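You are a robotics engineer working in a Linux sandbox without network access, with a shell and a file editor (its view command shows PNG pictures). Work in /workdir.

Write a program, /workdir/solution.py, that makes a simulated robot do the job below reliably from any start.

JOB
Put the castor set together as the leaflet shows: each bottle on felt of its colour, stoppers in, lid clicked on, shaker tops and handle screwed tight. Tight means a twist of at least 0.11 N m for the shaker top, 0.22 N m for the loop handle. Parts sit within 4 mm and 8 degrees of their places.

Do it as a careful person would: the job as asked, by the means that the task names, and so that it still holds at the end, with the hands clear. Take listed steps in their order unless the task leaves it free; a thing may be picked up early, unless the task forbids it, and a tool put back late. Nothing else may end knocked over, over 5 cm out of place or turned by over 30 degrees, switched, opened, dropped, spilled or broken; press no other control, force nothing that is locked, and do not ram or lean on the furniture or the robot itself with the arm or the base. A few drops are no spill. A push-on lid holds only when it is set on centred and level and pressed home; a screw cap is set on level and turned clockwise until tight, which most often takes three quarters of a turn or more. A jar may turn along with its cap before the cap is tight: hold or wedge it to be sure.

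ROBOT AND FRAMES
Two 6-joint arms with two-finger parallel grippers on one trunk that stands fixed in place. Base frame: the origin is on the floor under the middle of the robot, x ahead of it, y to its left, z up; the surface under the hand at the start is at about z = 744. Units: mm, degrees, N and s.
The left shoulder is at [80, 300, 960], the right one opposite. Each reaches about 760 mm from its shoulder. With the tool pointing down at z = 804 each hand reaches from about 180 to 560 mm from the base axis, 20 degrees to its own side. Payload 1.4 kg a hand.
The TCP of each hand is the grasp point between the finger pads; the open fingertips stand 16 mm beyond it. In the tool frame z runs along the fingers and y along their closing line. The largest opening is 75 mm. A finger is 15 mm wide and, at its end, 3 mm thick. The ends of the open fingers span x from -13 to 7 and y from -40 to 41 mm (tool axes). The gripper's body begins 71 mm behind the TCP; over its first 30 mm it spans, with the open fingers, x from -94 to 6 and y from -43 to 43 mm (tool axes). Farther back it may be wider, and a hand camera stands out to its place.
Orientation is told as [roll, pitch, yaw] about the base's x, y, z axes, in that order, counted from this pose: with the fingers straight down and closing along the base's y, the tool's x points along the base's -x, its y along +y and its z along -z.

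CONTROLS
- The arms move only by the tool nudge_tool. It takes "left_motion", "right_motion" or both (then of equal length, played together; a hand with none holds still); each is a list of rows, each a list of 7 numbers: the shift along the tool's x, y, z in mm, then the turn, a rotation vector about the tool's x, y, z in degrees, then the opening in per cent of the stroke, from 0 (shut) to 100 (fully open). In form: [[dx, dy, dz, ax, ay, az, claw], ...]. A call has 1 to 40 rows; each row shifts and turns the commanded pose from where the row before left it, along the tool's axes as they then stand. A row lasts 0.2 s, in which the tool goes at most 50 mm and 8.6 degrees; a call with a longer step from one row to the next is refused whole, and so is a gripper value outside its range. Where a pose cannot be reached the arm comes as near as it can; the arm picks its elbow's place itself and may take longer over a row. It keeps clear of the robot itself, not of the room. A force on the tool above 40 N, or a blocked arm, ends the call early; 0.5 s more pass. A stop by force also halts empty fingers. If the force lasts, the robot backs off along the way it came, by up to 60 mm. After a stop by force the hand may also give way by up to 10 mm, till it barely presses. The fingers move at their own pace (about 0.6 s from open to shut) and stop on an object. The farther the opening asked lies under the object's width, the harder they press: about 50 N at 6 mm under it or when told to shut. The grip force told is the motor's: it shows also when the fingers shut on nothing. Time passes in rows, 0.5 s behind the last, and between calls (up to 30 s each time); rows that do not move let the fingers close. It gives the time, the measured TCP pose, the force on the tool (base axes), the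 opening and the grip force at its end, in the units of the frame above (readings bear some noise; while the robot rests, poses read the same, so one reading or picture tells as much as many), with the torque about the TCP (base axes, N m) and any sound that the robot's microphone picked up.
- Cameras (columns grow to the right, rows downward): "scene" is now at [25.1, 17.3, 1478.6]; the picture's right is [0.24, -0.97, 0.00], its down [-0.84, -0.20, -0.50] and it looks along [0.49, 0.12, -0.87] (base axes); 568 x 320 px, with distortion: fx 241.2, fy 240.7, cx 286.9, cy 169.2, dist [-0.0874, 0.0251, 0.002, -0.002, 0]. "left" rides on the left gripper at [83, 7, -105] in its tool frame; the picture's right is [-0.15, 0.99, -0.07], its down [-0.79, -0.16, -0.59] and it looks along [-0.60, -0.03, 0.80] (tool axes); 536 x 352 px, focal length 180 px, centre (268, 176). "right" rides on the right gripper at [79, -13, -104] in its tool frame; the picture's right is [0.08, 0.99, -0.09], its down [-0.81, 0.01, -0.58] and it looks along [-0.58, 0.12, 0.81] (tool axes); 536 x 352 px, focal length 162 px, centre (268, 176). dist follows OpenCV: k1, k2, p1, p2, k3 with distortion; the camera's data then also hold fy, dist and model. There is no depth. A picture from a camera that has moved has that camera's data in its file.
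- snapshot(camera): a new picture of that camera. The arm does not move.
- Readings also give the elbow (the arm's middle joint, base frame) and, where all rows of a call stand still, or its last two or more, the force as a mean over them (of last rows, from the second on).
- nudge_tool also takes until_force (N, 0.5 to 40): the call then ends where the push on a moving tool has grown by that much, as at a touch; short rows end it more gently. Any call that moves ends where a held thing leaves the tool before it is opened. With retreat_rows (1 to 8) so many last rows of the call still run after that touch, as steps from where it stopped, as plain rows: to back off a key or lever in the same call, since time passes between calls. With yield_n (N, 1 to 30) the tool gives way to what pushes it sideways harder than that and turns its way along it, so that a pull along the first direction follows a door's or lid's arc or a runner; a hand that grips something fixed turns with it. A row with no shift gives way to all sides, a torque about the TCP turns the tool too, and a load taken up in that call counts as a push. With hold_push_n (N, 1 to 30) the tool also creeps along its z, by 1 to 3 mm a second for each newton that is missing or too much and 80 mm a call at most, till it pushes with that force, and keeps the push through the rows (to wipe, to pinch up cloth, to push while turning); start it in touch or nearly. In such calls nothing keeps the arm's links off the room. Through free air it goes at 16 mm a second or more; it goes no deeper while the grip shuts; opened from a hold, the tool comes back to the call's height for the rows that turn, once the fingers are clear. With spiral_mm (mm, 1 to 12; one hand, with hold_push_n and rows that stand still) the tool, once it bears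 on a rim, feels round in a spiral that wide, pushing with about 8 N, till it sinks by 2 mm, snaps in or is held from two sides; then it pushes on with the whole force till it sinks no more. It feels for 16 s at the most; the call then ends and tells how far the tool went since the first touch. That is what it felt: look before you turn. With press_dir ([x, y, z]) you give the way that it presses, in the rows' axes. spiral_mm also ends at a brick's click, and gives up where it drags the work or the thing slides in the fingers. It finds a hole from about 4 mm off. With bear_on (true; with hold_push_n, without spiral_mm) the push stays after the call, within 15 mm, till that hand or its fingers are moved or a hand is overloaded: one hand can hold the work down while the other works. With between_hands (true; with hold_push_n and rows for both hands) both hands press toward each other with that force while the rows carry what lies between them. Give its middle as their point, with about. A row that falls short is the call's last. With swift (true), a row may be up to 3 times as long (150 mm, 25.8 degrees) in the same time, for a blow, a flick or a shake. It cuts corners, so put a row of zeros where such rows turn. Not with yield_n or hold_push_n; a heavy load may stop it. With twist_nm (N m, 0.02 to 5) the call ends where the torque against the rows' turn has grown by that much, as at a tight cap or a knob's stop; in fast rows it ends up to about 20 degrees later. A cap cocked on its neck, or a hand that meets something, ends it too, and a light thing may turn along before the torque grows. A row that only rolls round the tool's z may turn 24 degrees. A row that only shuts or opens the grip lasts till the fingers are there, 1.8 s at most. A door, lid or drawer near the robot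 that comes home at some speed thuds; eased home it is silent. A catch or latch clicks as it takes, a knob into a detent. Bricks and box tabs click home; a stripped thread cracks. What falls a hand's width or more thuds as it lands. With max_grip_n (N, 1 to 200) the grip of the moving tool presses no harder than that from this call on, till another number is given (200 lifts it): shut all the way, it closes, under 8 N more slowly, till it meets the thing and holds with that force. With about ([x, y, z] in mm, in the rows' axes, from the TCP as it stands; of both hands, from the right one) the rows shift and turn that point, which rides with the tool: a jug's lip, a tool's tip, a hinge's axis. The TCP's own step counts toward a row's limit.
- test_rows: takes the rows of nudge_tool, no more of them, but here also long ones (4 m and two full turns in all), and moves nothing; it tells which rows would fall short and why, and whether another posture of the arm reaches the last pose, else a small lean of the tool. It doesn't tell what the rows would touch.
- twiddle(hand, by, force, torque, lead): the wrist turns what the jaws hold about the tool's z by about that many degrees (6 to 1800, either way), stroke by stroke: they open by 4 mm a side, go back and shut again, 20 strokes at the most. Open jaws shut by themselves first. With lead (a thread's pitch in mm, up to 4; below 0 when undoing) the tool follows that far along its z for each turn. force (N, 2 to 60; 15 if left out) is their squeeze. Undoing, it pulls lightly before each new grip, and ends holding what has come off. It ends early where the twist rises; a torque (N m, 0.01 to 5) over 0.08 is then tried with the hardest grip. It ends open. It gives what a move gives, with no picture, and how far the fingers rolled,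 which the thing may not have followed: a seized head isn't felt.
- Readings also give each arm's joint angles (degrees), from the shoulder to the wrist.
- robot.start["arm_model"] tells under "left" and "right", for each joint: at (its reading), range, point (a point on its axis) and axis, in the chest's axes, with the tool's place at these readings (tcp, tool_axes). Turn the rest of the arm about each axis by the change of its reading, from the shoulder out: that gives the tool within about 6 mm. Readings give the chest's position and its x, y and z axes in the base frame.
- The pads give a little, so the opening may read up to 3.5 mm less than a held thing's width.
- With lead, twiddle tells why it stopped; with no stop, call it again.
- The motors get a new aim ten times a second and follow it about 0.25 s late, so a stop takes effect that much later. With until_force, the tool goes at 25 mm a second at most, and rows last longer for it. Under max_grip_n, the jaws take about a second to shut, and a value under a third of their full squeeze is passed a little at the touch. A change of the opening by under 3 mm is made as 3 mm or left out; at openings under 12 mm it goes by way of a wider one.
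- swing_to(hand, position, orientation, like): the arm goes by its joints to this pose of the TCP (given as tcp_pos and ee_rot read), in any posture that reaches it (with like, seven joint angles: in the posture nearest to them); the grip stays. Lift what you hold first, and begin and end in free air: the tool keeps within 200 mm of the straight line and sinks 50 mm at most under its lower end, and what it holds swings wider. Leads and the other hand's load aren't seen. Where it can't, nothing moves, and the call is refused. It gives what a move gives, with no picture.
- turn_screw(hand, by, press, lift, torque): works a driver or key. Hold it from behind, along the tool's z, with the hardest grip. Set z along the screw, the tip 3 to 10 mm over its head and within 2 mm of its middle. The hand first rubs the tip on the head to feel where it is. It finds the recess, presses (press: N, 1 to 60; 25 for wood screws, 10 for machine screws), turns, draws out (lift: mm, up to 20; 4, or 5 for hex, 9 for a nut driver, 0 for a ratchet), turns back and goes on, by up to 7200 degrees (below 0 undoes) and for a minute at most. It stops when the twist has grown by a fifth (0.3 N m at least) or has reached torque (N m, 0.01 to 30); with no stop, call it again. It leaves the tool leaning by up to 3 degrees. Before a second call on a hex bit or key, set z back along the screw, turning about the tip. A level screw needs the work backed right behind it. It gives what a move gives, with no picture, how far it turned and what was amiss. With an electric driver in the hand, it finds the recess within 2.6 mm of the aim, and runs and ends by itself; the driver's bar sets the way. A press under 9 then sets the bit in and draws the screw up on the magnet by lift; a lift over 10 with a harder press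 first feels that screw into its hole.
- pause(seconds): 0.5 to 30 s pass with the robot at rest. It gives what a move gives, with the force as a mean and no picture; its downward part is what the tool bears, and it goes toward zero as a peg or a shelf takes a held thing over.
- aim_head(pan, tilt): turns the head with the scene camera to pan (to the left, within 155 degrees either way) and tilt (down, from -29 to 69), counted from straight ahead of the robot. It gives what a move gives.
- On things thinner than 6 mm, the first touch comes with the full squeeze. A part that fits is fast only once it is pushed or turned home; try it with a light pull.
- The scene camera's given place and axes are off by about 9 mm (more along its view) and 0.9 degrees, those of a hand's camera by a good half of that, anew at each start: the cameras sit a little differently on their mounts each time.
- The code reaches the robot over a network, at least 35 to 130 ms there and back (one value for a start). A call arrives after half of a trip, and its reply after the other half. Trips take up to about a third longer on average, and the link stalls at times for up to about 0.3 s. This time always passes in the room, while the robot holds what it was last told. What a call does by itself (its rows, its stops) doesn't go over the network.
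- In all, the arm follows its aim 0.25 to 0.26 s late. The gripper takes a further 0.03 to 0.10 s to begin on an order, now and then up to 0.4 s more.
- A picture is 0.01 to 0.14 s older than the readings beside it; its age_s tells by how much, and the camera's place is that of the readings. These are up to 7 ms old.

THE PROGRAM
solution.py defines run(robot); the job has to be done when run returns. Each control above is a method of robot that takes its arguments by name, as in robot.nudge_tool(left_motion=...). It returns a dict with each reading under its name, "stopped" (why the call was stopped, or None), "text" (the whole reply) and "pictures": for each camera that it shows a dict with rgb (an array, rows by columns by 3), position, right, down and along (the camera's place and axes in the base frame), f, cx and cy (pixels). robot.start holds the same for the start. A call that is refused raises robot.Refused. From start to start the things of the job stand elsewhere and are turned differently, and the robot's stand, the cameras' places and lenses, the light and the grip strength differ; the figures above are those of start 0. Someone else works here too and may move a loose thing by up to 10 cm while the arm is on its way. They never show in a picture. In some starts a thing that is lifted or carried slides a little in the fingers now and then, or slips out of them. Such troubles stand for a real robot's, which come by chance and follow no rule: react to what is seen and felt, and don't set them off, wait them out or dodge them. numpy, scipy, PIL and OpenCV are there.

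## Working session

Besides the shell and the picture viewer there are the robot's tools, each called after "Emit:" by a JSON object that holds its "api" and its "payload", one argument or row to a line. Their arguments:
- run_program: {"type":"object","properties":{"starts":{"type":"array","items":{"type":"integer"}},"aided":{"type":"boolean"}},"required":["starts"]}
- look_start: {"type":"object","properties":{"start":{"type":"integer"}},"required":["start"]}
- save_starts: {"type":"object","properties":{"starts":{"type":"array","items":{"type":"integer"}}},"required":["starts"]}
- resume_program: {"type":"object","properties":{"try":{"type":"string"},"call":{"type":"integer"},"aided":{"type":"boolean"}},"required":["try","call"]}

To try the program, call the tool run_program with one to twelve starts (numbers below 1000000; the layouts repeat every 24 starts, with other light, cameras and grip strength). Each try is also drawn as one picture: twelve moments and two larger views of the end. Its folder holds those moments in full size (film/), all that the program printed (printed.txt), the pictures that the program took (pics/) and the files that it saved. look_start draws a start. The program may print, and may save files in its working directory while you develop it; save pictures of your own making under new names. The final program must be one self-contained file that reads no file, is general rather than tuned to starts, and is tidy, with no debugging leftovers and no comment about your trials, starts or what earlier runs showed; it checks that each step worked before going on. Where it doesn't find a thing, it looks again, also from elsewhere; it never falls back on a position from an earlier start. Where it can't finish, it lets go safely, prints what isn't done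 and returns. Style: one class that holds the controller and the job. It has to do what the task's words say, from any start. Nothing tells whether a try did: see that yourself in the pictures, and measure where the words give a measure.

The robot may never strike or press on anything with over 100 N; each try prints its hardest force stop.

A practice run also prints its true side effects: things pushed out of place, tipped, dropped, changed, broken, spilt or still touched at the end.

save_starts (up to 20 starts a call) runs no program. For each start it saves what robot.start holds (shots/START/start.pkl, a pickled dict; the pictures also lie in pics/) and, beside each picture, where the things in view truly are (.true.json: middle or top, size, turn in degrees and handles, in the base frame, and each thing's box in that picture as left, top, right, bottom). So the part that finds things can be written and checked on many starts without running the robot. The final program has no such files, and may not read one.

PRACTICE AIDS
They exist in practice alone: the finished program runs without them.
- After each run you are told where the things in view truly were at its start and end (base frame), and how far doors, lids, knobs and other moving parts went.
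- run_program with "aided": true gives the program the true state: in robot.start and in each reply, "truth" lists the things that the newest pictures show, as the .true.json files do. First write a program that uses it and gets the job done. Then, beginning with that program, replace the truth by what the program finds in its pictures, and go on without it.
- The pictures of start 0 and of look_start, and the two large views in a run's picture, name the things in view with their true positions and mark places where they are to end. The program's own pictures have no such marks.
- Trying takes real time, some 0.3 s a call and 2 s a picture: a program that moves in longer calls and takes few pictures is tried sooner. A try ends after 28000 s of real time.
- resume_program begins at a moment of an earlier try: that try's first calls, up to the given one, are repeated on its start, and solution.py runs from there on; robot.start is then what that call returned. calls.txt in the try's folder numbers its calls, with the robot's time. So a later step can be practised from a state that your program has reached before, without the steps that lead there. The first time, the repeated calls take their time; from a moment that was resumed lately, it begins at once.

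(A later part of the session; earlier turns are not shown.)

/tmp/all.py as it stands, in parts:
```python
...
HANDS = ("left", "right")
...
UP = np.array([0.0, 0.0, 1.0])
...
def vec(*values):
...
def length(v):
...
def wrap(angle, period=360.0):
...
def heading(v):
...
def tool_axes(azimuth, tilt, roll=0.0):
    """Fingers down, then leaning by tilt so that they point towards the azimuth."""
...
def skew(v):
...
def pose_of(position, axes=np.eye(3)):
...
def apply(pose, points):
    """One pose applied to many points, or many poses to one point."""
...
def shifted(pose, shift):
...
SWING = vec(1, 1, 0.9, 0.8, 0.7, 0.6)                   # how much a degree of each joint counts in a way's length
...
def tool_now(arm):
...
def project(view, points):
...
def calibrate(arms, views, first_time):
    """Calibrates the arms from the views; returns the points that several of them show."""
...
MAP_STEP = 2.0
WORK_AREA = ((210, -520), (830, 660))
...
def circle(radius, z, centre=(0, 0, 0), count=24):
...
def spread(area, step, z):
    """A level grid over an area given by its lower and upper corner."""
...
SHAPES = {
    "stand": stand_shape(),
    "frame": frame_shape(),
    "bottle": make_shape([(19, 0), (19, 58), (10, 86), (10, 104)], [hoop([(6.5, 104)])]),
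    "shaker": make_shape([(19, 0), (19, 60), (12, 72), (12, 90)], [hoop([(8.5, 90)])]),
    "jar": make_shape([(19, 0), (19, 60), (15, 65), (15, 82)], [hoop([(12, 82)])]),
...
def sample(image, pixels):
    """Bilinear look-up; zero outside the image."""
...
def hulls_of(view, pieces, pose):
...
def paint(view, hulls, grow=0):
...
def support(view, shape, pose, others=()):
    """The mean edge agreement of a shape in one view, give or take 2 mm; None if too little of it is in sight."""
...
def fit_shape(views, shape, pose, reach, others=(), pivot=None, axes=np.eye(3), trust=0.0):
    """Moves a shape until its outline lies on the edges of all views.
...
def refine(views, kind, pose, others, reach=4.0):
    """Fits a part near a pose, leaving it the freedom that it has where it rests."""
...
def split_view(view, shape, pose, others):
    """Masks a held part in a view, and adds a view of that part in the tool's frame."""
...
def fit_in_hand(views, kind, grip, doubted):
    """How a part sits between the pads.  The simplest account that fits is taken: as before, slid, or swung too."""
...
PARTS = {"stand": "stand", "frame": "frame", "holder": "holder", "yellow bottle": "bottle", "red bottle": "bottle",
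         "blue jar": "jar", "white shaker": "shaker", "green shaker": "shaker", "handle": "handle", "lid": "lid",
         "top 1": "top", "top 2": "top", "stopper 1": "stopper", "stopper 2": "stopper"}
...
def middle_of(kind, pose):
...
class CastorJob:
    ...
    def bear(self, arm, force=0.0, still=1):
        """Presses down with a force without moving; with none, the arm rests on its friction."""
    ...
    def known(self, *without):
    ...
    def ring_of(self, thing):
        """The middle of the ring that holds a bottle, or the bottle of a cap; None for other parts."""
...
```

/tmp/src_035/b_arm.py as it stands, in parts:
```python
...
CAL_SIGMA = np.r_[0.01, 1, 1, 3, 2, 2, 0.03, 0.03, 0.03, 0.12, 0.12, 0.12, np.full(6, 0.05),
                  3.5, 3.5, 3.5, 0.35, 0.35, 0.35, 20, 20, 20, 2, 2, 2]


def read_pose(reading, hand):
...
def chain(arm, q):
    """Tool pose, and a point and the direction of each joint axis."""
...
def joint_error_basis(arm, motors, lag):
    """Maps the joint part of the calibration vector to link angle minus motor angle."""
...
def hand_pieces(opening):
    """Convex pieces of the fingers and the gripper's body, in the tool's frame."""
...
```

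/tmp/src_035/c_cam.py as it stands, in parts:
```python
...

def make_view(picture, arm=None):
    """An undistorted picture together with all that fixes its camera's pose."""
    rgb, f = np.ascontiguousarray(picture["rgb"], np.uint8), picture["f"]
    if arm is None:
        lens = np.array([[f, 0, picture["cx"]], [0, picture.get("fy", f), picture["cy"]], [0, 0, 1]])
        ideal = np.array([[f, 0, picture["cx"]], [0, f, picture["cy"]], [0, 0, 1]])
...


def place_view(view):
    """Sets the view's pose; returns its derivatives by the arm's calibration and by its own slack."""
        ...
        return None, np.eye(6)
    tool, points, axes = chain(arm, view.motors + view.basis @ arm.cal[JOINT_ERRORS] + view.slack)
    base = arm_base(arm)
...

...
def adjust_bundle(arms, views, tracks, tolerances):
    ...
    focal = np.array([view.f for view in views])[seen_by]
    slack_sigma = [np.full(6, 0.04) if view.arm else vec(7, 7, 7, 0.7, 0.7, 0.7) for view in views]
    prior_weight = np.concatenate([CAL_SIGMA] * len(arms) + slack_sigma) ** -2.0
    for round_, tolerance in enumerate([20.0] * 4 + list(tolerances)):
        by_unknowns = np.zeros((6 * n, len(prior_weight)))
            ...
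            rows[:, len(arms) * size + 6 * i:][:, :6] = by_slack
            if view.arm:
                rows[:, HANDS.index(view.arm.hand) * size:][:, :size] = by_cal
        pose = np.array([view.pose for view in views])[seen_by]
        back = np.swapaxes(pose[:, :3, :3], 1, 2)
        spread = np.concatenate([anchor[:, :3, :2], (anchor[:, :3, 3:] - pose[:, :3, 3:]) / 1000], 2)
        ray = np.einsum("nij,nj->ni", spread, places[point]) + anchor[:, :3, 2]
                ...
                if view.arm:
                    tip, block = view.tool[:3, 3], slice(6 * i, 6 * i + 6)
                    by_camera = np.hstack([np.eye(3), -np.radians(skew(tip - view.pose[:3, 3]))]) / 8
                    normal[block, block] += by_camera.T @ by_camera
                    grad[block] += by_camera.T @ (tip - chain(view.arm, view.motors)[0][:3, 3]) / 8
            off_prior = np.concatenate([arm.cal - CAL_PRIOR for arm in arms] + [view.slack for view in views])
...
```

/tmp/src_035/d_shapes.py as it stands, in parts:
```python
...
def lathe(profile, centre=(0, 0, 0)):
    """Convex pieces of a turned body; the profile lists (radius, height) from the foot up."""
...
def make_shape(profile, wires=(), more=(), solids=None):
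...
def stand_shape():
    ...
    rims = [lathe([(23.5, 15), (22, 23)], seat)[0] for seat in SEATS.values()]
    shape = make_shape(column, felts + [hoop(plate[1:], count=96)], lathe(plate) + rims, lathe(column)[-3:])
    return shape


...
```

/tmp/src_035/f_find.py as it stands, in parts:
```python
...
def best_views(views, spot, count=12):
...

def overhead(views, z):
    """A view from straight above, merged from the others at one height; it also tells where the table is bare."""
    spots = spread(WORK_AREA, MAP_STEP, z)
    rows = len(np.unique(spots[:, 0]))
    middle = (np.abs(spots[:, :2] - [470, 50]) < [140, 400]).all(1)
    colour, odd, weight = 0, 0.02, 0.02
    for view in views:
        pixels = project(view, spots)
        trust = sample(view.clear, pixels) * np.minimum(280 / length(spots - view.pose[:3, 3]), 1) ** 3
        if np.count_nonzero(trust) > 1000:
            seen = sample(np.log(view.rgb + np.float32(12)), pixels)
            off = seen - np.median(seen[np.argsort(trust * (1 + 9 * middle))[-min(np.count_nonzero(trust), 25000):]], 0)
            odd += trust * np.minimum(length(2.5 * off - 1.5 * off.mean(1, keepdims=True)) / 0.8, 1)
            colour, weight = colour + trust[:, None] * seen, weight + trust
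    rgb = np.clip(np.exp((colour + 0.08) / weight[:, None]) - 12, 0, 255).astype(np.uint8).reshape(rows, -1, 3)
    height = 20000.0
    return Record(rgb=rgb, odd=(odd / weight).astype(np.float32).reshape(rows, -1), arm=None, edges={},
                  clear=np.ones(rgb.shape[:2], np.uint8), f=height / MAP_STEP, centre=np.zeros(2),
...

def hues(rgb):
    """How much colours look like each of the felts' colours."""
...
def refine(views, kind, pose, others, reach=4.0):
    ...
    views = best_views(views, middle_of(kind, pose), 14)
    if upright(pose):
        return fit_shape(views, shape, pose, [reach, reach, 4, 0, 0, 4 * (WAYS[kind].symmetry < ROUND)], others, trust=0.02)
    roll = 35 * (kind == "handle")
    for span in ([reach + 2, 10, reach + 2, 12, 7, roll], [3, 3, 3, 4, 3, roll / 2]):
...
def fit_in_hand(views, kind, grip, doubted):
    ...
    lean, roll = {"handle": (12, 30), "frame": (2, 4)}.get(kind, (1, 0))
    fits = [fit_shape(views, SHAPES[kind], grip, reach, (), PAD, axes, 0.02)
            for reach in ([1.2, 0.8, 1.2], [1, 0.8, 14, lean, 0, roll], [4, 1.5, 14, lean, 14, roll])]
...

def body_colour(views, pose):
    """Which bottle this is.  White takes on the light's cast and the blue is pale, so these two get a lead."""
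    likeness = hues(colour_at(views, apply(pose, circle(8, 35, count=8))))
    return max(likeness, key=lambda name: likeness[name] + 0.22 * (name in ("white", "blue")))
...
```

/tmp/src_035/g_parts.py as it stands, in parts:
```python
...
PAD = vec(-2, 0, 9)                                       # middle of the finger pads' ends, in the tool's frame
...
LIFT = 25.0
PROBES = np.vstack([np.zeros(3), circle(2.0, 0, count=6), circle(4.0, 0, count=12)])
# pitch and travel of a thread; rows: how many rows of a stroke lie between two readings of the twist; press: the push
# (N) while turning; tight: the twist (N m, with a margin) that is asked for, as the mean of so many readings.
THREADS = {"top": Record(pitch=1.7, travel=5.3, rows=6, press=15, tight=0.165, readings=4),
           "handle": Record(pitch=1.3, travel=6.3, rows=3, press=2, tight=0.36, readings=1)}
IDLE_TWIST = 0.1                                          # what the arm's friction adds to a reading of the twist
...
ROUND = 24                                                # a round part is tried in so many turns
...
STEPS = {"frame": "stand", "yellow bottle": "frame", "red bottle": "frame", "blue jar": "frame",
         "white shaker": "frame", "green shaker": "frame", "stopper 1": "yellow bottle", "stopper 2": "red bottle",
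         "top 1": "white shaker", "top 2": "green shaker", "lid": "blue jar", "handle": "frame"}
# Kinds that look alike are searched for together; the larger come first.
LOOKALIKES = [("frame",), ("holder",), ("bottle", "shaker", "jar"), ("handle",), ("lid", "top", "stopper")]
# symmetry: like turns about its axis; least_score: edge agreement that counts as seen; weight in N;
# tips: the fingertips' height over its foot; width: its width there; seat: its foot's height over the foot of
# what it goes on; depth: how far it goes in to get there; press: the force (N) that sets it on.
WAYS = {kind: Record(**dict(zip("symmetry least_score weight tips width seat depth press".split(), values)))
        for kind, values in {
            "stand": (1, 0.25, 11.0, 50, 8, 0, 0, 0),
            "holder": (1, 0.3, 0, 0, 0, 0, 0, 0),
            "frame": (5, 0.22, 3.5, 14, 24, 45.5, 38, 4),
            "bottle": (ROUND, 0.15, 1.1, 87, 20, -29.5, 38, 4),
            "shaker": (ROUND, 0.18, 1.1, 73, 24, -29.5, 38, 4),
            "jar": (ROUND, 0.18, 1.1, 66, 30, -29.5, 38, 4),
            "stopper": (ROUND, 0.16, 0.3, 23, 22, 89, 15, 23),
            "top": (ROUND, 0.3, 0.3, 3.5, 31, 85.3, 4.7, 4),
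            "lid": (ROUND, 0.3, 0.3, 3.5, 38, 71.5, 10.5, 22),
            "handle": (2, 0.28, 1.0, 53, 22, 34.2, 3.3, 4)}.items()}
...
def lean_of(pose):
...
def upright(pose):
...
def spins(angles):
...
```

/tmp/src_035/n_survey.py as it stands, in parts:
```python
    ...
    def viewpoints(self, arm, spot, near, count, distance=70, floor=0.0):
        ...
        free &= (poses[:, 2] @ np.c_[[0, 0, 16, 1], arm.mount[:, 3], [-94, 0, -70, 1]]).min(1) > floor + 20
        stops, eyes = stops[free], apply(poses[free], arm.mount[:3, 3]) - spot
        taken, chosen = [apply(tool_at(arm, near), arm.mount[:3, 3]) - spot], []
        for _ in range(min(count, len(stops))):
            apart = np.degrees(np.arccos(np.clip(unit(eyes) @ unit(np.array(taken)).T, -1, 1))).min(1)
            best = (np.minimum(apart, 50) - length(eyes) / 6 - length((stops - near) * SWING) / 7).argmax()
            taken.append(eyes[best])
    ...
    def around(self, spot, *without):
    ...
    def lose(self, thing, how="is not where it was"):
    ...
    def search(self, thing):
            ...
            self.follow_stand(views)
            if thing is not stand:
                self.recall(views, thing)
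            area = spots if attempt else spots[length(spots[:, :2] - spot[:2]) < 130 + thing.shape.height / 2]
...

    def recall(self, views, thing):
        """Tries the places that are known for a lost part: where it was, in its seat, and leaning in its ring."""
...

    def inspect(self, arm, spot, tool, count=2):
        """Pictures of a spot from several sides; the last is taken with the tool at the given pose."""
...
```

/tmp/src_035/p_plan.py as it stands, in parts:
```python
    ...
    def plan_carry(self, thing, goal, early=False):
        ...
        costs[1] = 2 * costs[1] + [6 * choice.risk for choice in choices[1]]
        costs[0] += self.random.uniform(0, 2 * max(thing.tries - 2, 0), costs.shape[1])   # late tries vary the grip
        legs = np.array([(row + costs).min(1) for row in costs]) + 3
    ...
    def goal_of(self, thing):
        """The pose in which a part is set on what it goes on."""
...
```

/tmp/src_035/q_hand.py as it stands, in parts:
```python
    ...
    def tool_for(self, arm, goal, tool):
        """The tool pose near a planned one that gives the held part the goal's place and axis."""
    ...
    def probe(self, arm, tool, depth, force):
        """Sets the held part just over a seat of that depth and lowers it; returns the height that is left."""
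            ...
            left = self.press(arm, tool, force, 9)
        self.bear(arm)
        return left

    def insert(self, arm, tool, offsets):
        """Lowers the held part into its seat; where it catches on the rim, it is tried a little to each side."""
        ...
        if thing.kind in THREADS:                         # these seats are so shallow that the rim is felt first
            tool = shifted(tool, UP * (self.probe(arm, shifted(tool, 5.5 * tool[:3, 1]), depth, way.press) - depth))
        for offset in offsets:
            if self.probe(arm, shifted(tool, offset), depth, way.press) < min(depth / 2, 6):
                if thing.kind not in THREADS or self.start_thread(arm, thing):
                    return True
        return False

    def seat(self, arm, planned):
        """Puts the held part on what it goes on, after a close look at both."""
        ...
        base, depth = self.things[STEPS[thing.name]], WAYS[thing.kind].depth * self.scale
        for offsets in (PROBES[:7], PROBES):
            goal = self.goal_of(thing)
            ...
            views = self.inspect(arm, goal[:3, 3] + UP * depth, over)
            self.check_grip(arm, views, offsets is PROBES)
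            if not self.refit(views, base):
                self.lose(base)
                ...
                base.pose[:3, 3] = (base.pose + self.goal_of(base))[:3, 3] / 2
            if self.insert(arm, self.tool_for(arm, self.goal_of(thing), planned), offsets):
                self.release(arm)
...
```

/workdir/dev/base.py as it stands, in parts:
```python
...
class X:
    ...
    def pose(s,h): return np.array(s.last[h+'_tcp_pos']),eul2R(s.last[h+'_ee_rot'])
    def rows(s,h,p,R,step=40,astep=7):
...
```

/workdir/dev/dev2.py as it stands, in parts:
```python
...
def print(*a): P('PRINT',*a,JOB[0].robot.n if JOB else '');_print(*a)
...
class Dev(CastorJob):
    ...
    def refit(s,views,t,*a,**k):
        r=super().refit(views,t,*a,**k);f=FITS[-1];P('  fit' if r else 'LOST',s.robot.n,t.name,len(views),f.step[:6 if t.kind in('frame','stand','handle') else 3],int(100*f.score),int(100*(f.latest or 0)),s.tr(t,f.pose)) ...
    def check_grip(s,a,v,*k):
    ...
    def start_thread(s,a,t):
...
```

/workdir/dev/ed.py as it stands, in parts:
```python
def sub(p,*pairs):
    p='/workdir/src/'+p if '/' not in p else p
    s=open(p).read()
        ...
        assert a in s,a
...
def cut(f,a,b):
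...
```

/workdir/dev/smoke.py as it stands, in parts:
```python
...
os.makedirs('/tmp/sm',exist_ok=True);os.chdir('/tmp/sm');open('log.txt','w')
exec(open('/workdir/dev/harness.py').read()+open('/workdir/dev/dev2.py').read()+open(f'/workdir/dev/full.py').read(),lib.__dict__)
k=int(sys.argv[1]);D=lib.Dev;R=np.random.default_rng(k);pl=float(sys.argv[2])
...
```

```bash
cd /workdir/dev; export OPENBLAS_NUM_THREADS=1; cat > c4.py <<'E'
from lib import *
E=[]
for run in sys.argv[1:]:
    V=seen(run);C=calls(run)
    ns=[n for n,v in V.items() if v.held=='handle' and 'seat' in C[n].st]
    if not ns: continue
    s=last(run,ns[0])
    for k,t in s.things.items(): t.pose=V[ns[0]].poses[k]
    F=s.things['frame'].pose;caps=[s.things[k] for k in('top 1','top 2','lid','stopper 1','stopper 2')]
    ps=[inverse(F)@shifted(t.pose,(s.ring_of(t)-t.pose[:3,3])*[1,1,0]) for t in caps]
    G=Record(solids=[apply(p,x) for t,p in zip(caps,ps) for x in t.shape.solids],wires=[apply(p,x) for t,p in zip(caps,ps) for x in t.shape.wires])
    for i in range(0,min(len(ns),9 if '19' in run else 3),3):
        vs=[V[n] for n in ns[i:i+3]]
        for v in vs: split_view(v,SHAPES['handle'],v.tool@v.grip,[])
        v=vs[-1];g=lambda m:np.array([x for x in v.truth if NAMES.get(x['name'])==m][0]['centre'])
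        grip=fit_in_hand(vs,'handle',v.grip,False).pose
        want=middle_of('handle',v.tool@grip)-(g('handle')-g('stand'))
        a=refine(vs,'frame',F,s.known(s.things['frame'],s.things['handle']),8);b=fit_shape(vs,G,F,[8,8,4,0,0,3]);c=fit_shape(vs[-1:],G,b.pose,[5,5,0])
        e=[(p[:3,3]-want)[:2] for p in(F,a.pose,b.pose,c.pose,(b.pose+c.pose)/2,(F+a.pose)/2,(a.pose+c.pose)/2)];E.append(length(np.array(e)))
        print(run[2:],*[x.round(1) for x in e[:4]],'%.2f %.2f %.2f'%(a.score,b.score,c.score),c.count,round(support(v,G,b.pose),2),b.step[2].round(1))
print(np.mean(E,0),np.median(E,0),np.max(E,0))
E
python3 c4.py $(cd ../runs; ls -d 035* 034_start{9,18,16})
```

```text
4_start16 [-1.8  0.3] [-2.   1.3] [-1.7  1.3] [-2.5  0.6] 0.33 0.34 0.43 374 0.42 1.1
4_start18 [0.8 0.2] [1.8 0.6] [2.4 1.5] [-0.3 -0.1] 0.43 0.34 0.30 540 0.23 -0.0
4_start9 [1.1 2. ] [-0.2 -2.3] [-1.1  1.1] [-1.2  1. ] 0.33 0.28 0.33 657 0.33 0.2
5_start0 [-0.  -0.8] [-0.3 -0.9] [ 0.1 -0.8] [-0.4 -0.3] 0.41 0.35 0.30 703 0.29 -0.4
5_start10 [ 1.6 -0.4] [-0.2 -0. ] [0.1 1.3] [-0.   1.5] 0.34 0.38 0.31 632 0.31 -1.8
5_start11 [-0.  -0.4] [ 0.6 -1.1] [ 0.1 -0.8] [-0.2 -0.2] 0.30 0.32 0.31 566 0.32 -0.6
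5_start12 [-1.6  0.5] [-1.3  0.1] [-1.4  0.3] [-1.4  0.5] 0.30 0.29 0.36 581 0.35 0.8
5_start13 [3.9 2.9] [2.1 2.9] [2.1 2.3] [1.7 2.5] 0.37 0.28 0.30 580 0.3 0.5
5_start14 [0.6 1.1] [0.1 1.7] [-0.6  1.2] [-0.8  1. ] 0.30 0.27 0.28 620 0.27 -0.1
5_start17 [ 0.8 -0.1] [ 0.  -0.3] [-0.4  0.5] [-1.   0.5] 0.39 0.31 0.34 661 0.32 0.2
5_start19 [ 3.3 -1.7] [4.4 1.8] [ 3.  -1.6] [ 2.2 -1. ] 0.37 0.27 0.44 246 0.42 0.6
5_start19 [-0.1  0.9] [1.9 5.3] [-0.5  1.6] [-1.3  1.6] 0.31 0.23 0.34 267 0.32 0.7
5_start19 [ 1.3 -0.1] [2.5 0.6] [ 0.7 -0.1] [-0.3 -0.1] 0.36 0.28 0.36 277 0.35 0.9
5_start4 [0.4 0.7] [0.2 0.2] [ 0.1 -0.9] [-1.7 -1.9] 0.38 0.32 0.25 734 0.25 -0.1
5_start6 [0.2 0.4] [1.3 0.2] [-1.   0.4] [-1.5  0.1] 0.35 0.27 0.27 514 0.26 0.3
5_start7 [0.3 1.1] [1.1 1.2] [0.6 0.4] [0.5 0.3] 0.27 0.16 0.16 595 0.16 -0.6
5_start8 [-0.6 -0.9] [-0.1 -0.2] [-0.4 -0.7] [-0.4 -0.8] 0.37 0.30 0.33 239 0.33 0.9
[1.53 1.9  1.48 1.42 1.39 1.55 1.4 ] [1.14 1.62 1.27 1.49 1.28 1.35 1.11] [4.92 5.62 3.42 3.02 3.07 4.21 3.45]
```

```bash
cd /workdir/dev; export OPENBLAS_NUM_THREADS=1; cat > /tmp/e1.py <<'E'
import sys;sys.path.insert(0,'/workdir/dev')
from ed import *
sub('g_parts.py',
'PROBES = np.vstack([np.zeros(3), circle(2.0, 0, count=6), circle(4.0, 0, count=12)])\n',
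'''NEAR_PROBES = np.vstack([np.zeros(3), circle(2.0, 0, count=6)])
WIDE_PROBES = np.vstack([np.zeros(3), circle(4.2, 0, count=12), NEAR_PROBES[1:]])
''',
'''# what it goes on; depth: how far it goes in to get there; press: the force (N) that sets it on.
WAYS = {kind: Record(**dict(zip("symmetry least_score weight tips width seat depth press".split(), values)))''',
'''# what it goes on; depth: how far it goes in to get there; short: how far above that it may stop;
# press: the force (N) that sets it on.
WAYS = {kind: Record(**dict(zip("symmetry least_score weight tips width seat depth short press".split(), values)))''',
'50, 8, 0, 0, 0)','50, 8, 0, 0, 0, 0)','0.3, 0, 0, 0, 0, 0, 0)','0.3, 0, 0, 0, 0, 0, 0, 0)','45.5, 38, 4)','45.5, 38, 6, 4)','-29.5, 38, 4)','-29.5, 38, 3, 4)',
'89, 15, 23)','89, 15, 6, 23)','4.7, 4)','4.7, 2.4, 4)','10.5, 22)','10.5, 5, 22)','3.3, 4)','3.3, 1.7, 4)')
sub('f_find.py','0, 0, 4 * (WAYS[kind].symmetry < ROUND)], others, trust=0.02)','0, 0, yaw], others, trust=0.02)',
'    if upright(pose):\n        return fit_shape','    if upright(pose):\n        yaw = reach * (WAYS[kind].symmetry < ROUND)\n        return fit_shape')
rep('f_find.py','    fits = [fit_shape(views, SHAPES[kind], grip, reach','\n\ndef body_colour','''    reaches = [[1.2, 0.8, 1.2], [1, 0.8, 14, lean, 0, roll], [4, 1.5, 14, lean, 14, roll]]
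    if kind == "handle":                                  # its round bulb settles as the fingers close
        reaches[0] = [1, 0.8, 2.5, lean, 0, roll]
    fits = [fit_shape(views, SHAPES[kind], grip, reach, (), PAD, axes, 0.02) for reach in reaches]
    if kind != "handle":
        fits[0].pose = grip
    enough = (0.9 if doubted or kind == "frame" else 0.75) * max(fit.score for fit in fits) - 0.03
    return next(fit for fit in fits if fit.score > enough or fit.score < 0.05)
''')
sub('n_survey.py','''        stops, eyes = stops[free], apply(poses[free], arm.mount[:3, 3]) - spot
''','''        stops, eyes = stops[free], apply(poses[free], arm.mount[:3, 3]) - spot
        # The calibration holds less well with a nearly straight elbow, or with the wrist turned far aside.
        cost = (length(eyes) / 6 + length((stops - near) * SWING) / 7
                + np.maximum(50 - stops[:, 2], 0) + np.maximum(abs(stops[:, 4] - 90) - 55, 0) / 2)
''','- length(eyes) / 6 - length((stops - near) * SWING) / 7).argmax()','- cost).argmax()')
rep('n_survey.py','    def recall','    def inspect','''    def near_goal(self, thing, pose):
        return thing.name in STEPS and length((pose - self.goal_of(thing))[:2, 3]) < 40

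    def leaning_fits(self, views, thing, pose):
        """A list with the fit of a bottle, or of its cap, that leans in its ring; empty if it does not."""
        if not self.near_goal(thing, pose) or self.ring_of(thing) is None:
            return []
        ring = self.ring_of(thing)
        fit = fit_shape(best_views(views, ring), thing.shape, self.goal_of(thing), [2, 2, 4, 14, 14],
                        self.around(ring, thing), ring)
        fit.score *= 0.9
        return [fit] if lean_of(fit.pose) > 7 else []

    def recall(self, views, thing):
        """Tries the places that are known for a lost part: where it was and, if that was close by, its seat."""
        poses = [thing.last_pose] + [self.goal_of(thing)] * bool(self.near_goal(thing, thing.last_pose))
        fits = [refine(views, thing.kind, pose, self.around(pose[:3, 3]), 10) for pose in poses]
        best = max(fits + self.leaning_fits(views, thing, thing.last_pose), key=lambda fit: fit.score)
        if best.score > WAYS[thing.kind].least_score * (0.7 if thing.fast else 0.95):
            thing.pose = best.pose

    def refit(self, views, thing, strict=True):
        """Fits a part anew.  Returns False, and leaves its pose, unless the views (strict: the last too) show it there."""
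        others = self.around(thing.pose[:3, 3], thing)
        fits = [refine(views, thing.kind, thing.pose, others, 8)]
        fits += self.leaning_fits(views, thing, thing.pose) if thing.kind in BOTTLES else []
        fit = max(fits, key=lambda fit: fit.score)
        latest = support(views[-1], thing.shape, fit.pose, others) if strict else None
        there = (fit is fits[0] and min(fit.score, latest or 1) > 0.7 * WAYS[thing.kind].least_score
                 and length((fit.pose - thing.pose)[:2, 3]) < (6 if strict else 9))
        if there:
            thing.pose = fit.pose
        return there

''')
sub('n_survey.py','            if thing is not stand:\n','            if thing is not stand and thing.last_pose is not None:\n')
sub('g_parts.py','LOOKALIKES = [("frame",), ("holder",), ("bottle", "shaker", "jar"),','LOOKALIKES = [("frame",), ("holder",), BOTTLES,','# Kinds that look','BOTTLES = ("bottle", "shaker", "jar")\n# Kinds that look')
sub('p_plan.py','''        costs[0] += self.random''','''        if thing.kind == "handle":                        # under a hand that leans back, the camera loses its foot
            costs[1] += [14 * (choice.tool[2, 0] > 0.4) for choice in choices[1]]
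        costs[0] += self.random''')
sub('q_hand.py','''        self.bear(arm)
        return left
''','''        beside = left < -7 or length(apply(tool_now(arm), PAD)[:2] - apply(tool, PAD)[:2]) > 7.5
        self.bear(arm)
        return depth if beside else left

    def find_felt(self, arm, tool):
        """Moves a bottle that stands on the rim of its felt around the column; the frame turns along."""
        frame, way = self.things["frame"], WAYS[arm.held.kind]
        askew = wrap(heading(frame.pose[:3, 0]) - heading(self.things["stand"].pose[:3, 0]), 72)
        for pose in frame.pose @ spins(vec(-3, 3, -6, 6, 0) * np.sign(askew)):
            frame.pose = pose
            if self.probe(arm, self.tool_for(arm, self.goal_of(arm.held), tool), 5, way.press) < way.short:
                return True
        return False
''','shifted(tool, 5.5 * tool[:3, 1])','shifted(tool, aside)','''            tool = shifted(tool, UP * (self.probe''','''            aside = THREADS[thing.kind].rim * tool[:3, 1]
            tool = shifted(tool, UP * (self.probe''',
'''            if self.probe(arm, shifted(tool, offset), depth, way.press) < min(depth / 2, 6):
                if thing.kind not in THREADS or self.start_thread(arm, thing):
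                    return True
''','''            left = self.probe(arm, shifted(tool, offset), depth, way.press)
            if left < way.short * self.scale:
                if thing.kind not in THREADS or self.start_thread(arm, thing):
                    return True
            elif thing.kind in BOTTLES and left < 10:
                return self.find_felt(arm, tool) or offsets is WIDE_PROBES
''',
'(PROBES[:7], PROBES)','(NEAR_PROBES, WIDE_PROBES)','offsets is PROBES','offsets is WIDE_PROBES')
rep('q_hand.py','            if not self.refit(views, base):','            if self.insert','''            expected = self.goal_of(base) if base.kind in BOTTLES else base.pose
            if not self.refit(views, base, thing.kind != "handle"):   # by then the bottles hide most of the frame
                self.lose(base)
            if base.done:                                 # what holds it tells its place as well as the pictures do
                base.pose[:3, 3] = (base.pose + expected)[:3, 3] / 2
''')
sub('g_parts.py','# pitch and travel of a thread; rows: how many rows of a stroke lie between two readings of the twist; press: the push\n# (N) while turning; tight:','# pitch and travel of a thread; rim: how far aside the part surely stays on top of it; rows: how many rows of a stroke\n# lie between two readings of the twist; press: the push (N) while turning;\n# tight:','travel=5.3, ','travel=5.3, rim=5.5, ','travel=6.3, ','travel=6.3, rim=7.5, ')
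sub('/workdir/dev/dev2.py',",int(100*(f.latest or 0))","")
E
python3 /tmp/e1.py && cd .. && ./mk.sh full && python3 - <<'E'
import numpy as np,sys
sys.path.insert(0,'/workdir/dev')
from lib import *
print(tool_axes(0,-50)[2,0],tool_axes(0,60)[2,0])
E
```

```text
2173 solution.py
0.766044443118978 -0.8660254037844386
```

```bash
cd /workdir/dev; export OPENBLAS_NUM_THREADS=1; python3 - <<'E'
from ed import *
sub('q_hand.py','np.sign(askew)','np.copysign(1, askew)')
sub('n_survey.py','[thing.last_pose] + [self.goal_of(thing)] * bool(self.near_goal(thing, thing.last_pose))','[thing.last_pose] + ([self.goal_of(thing)] if self.near_goal(thing, thing.last_pose) else [])')
E
cat > c5.py <<'E'
from lib import *
import re
N=0
for run in sys.argv[1:]:
    V=seen(run)
    for l in dict.fromkeys(open(f'/workdir/runs/{run}/log.txt')):
        m=re.match(r'(?:  fit|LOST) (\d+) (\w+ (?:bottle|jar|shaker)) (\d) .* t(\d+) y',l)
        if not m: continue
        n=int(m[1]);vs=[V[k] for k in sorted(V) if k<=n][-int(m[3]):];s=last(run,n-1)
        for k,t in s.things.items(): t.pose=vs[-1].poses[k]
        t=s.things[m[2]]
        if not s.near_goal(t,t.pose): continue
        h=vs[-1].held
        if h:
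            s.things[h].pose=None
            for v in vs: split_view(v,SHAPES[PARTS[h]],v.tool@v.grip,[])
        N+=1;L=s.leaning_fits(vs,t,t.pose)
        if L or int(m[4])>4: print(run,n,m[2],m[3],'true',m[4],'upright %.2f'%refine(vs,t.kind,t.pose,s.around(t.pose[:3,3],t),8).score,[(round(lean_of(f.pose)),round(float(f.score),2)) for f in L])
print(N)
E
time python3 c5.py $(cd ../runs; ls -d 035*) & python3 c4.py $(cd ../runs; ls -d 035* 034_start{9,18,16}) | tail -1; wait
```

```text
[1.51 1.85 1.45 1.29 1.31 1.5  1.34] [1.07 1.39 1.19 1.21 1.38 0.95 0.99] [4.87 5.91 3.25 3.01 3.05 4.2  3.49]
035_start14 280 blue jar 2 true 0 upright 0.43 [(7, 0.4)]
035_start7 196 yellow bottle 2 true 9 upright 0.24 [(9, 0.35)]
035_start7 375 yellow bottle 3 true 12 upright 0.23 [(11, 0.35)]
035_start8 386 yellow bottle 3 true 12 upright 0.21 [(11, 0.35)]
123
real	0m30.991s
user	0m29.864s
sys	0m0.797s
```

```bash
cd /workdir/dev; export OPENBLAS_NUM_THREADS=1; python3 - <<'E'
from ed import *
sub('n_survey.py','fit.score *= 0.9\n','fit.score *= 0.85                                 # it has more freedom than an upright fit\n')
rep('c_cam.py','def make_view','def place_view','''def make_view(picture, arm):
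    """A picture of a hand's camera together with all that fixes the camera's pose."""
    view = Record(rgb=np.ascontiguousarray(picture["rgb"], np.uint8), f=picture["f"],
                  centre=vec(picture["cx"], picture["cy"]), arm=arm, motors=arm.motors.copy(),
                  basis=joint_error_basis(arm, arm.motors, arm.aim - arm.motors), slack=np.zeros(6), edges={})
    place_view(view)
    view.clear = np.uint8(~paint(view, hulls_of(view, hand_pieces(arm.opening), view.tool), 3))
    return view


''')
rep('c_cam.py','    if arm is None:\n        view.pose','    tool, points, axes = chain(arm, view.motors +')
rep('c_cam.py','    slack_sigma = [','    for round_','    prior_weight = np.r_[np.tile(CAL_SIGMA, len(arms)), np.full(6 * n, SLACK_SIGMA)] ** -2.0\n')
sub('c_cam.py','''            if view.arm:
                rows[:, HANDS''','''            rows[:, HANDS''','''                if view.arm:
                    tip, block = view.tool[:3, 3], slice(6 * i, 6 * i + 6)
                    by_camera = np.hstack([np.eye(3), -np.radians(skew(tip - view.pose[:3, 3]))]) / 8
                    normal[block, block] += by_camera.T @ by_camera
                    grad[block] +=''','''                tip, block = view.tool[:3, 3], slice(6 * i, 6 * i + 6)
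                by_camera = np.hstack([np.eye(3), -np.radians(skew(tip - view.pose[:3, 3]))]) / 8
                normal[block, block] += by_camera.T @ by_camera
                grad[block] +=''')
sub('b_arm.py','20, 20, 20, 2, 2, 2]\n','20, 20, 20, 2, 2, 2]\nSLACK_SIGMA = 0.04                                      # what the calibration leaves open of a joint\'s angle\n')
sub('d_shapes.py','    shape = make_shape(column, felts','    return make_shape(column, felts','lathe(column)[-3:])\n    return shape\n','lathe(column)[-3:])\n')
E
grep -n 'view.opening\|\.told\b\|\.odd\b' ../src/*.py; cat a43.py; (python3 smoke.py 3 0.03 | tail -5; grep -v '^  \|^#\|^ plan' /tmp/sm/log.txt | cut -c1-120 | head -20) & python3 a43.py 035_start4 | tail -20; wait
```

```text
from lib import *
def check(s,k):
    out=[]
    for t in s.things.values():
        if t.pose is None: out.append('NONE '+t.name);continue
        m=middle_of(t.kind,t.pose);d=min(length(m[:2]-x['centre'][:2]) for x in truth(k) if NAMES.get(x['name'])==t.name.split()[0])
        if d>12: out.append('OFF %s %d'%(t.name,d))
    return out
def load(x):
    return (job(x,'sv'),int(x.split('start')[1])) if '_' in x else (sv(int(x)),int(x))
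if __name__=='__main__':
  for x in sys.argv[1:]:
    s,k=load(x);n=[]
    s.things={n:Record(name=n,kind=c,shape=SHAPES[c],pose=None,last_pose=None,done=False) for n,c in PARTS.items()}
    def tour(*a): raise StopIteration
    s.tour=tour;t0=time.time()
    try: s.take_stock()
    except StopIteration: pass
    print(x,round(time.time()-t0),check(s,k),__import__("resource").getrusage(0).ru_maxrss//1024,flush=True)
035_start4 62 [] 382
Trying again: the green shaker is not where it was.
The castor set is assembled.
real 71.10337972640991 sim 1136.7000000000946 calls 553
LOST 197 green shaker 3 [0. 0. 0.] 50 
PRINT Trying again: the green shaker is not where it was. 197
FOUND green shaker  208
STAGE handle [ 232.9 -122.1] left 28 48 55.2 cost 22.5 14.5
LOOSE -3 
END 553 t 1136.7 MB 176 cpu 69.3
PRINT The castor set is assembled. 553
```

```bash
cd /workdir/dev; export OPENBLAS_NUM_THREADS=1; python3 - <<'E'
from ed import *
rep('f_find.py','def overhead','def hues','''def overhead(views, z):
    """A view from straight above, merged from the others at one height."""
    spots = spread(WORK_AREA, MAP_STEP, z)
    colour, weight = np.full((len(spots), 3), 0.08), np.full(len(spots), 0.02)
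    for view in views:
        pixels = project(view, spots)
        trust = sample(view.clear, pixels) * np.minimum(280 / length(spots - view.pose[:3, 3]), 1) ** 3
        if np.count_nonzero(trust) > 1000:
            colour += trust[:, None] * sample(np.log(view.rgb + np.float32(12)), pixels)
            weight += trust
    rgb = np.uint8(np.clip(np.exp(colour / weight[:, None]) - 12, 0, 255)).reshape(len(np.unique(spots[:, 0])), -1, 3)
    height = 20000.0
    return Record(rgb=rgb, arm=None, edges={}, clear=np.ones(rgb.shape[:2], np.uint8), f=height / MAP_STEP,
                  centre=np.zeros(2), pose=pose_of(spots[0] + UP * height, [[0, 1, 0], [1, 0, 0], [0, 0, -1]]))


''')
E
cat > c6.py <<'E'
from lib import *
s=job('035_start4','sv');c=s.arms['left'].cal.copy();print(len(calibrate(list(s.arms.values()),s.views,False)),abs(c-s.arms['left'].cal).max())
E
python3 c6.py & python3 a43.py 035_start6 | tail; wait; cd ..; ./mk.sh full; cp -r src /tmp/src_036
```

```text
557 0.27734919858873774
035_start6 51 [] 365
2154 solution.py
```

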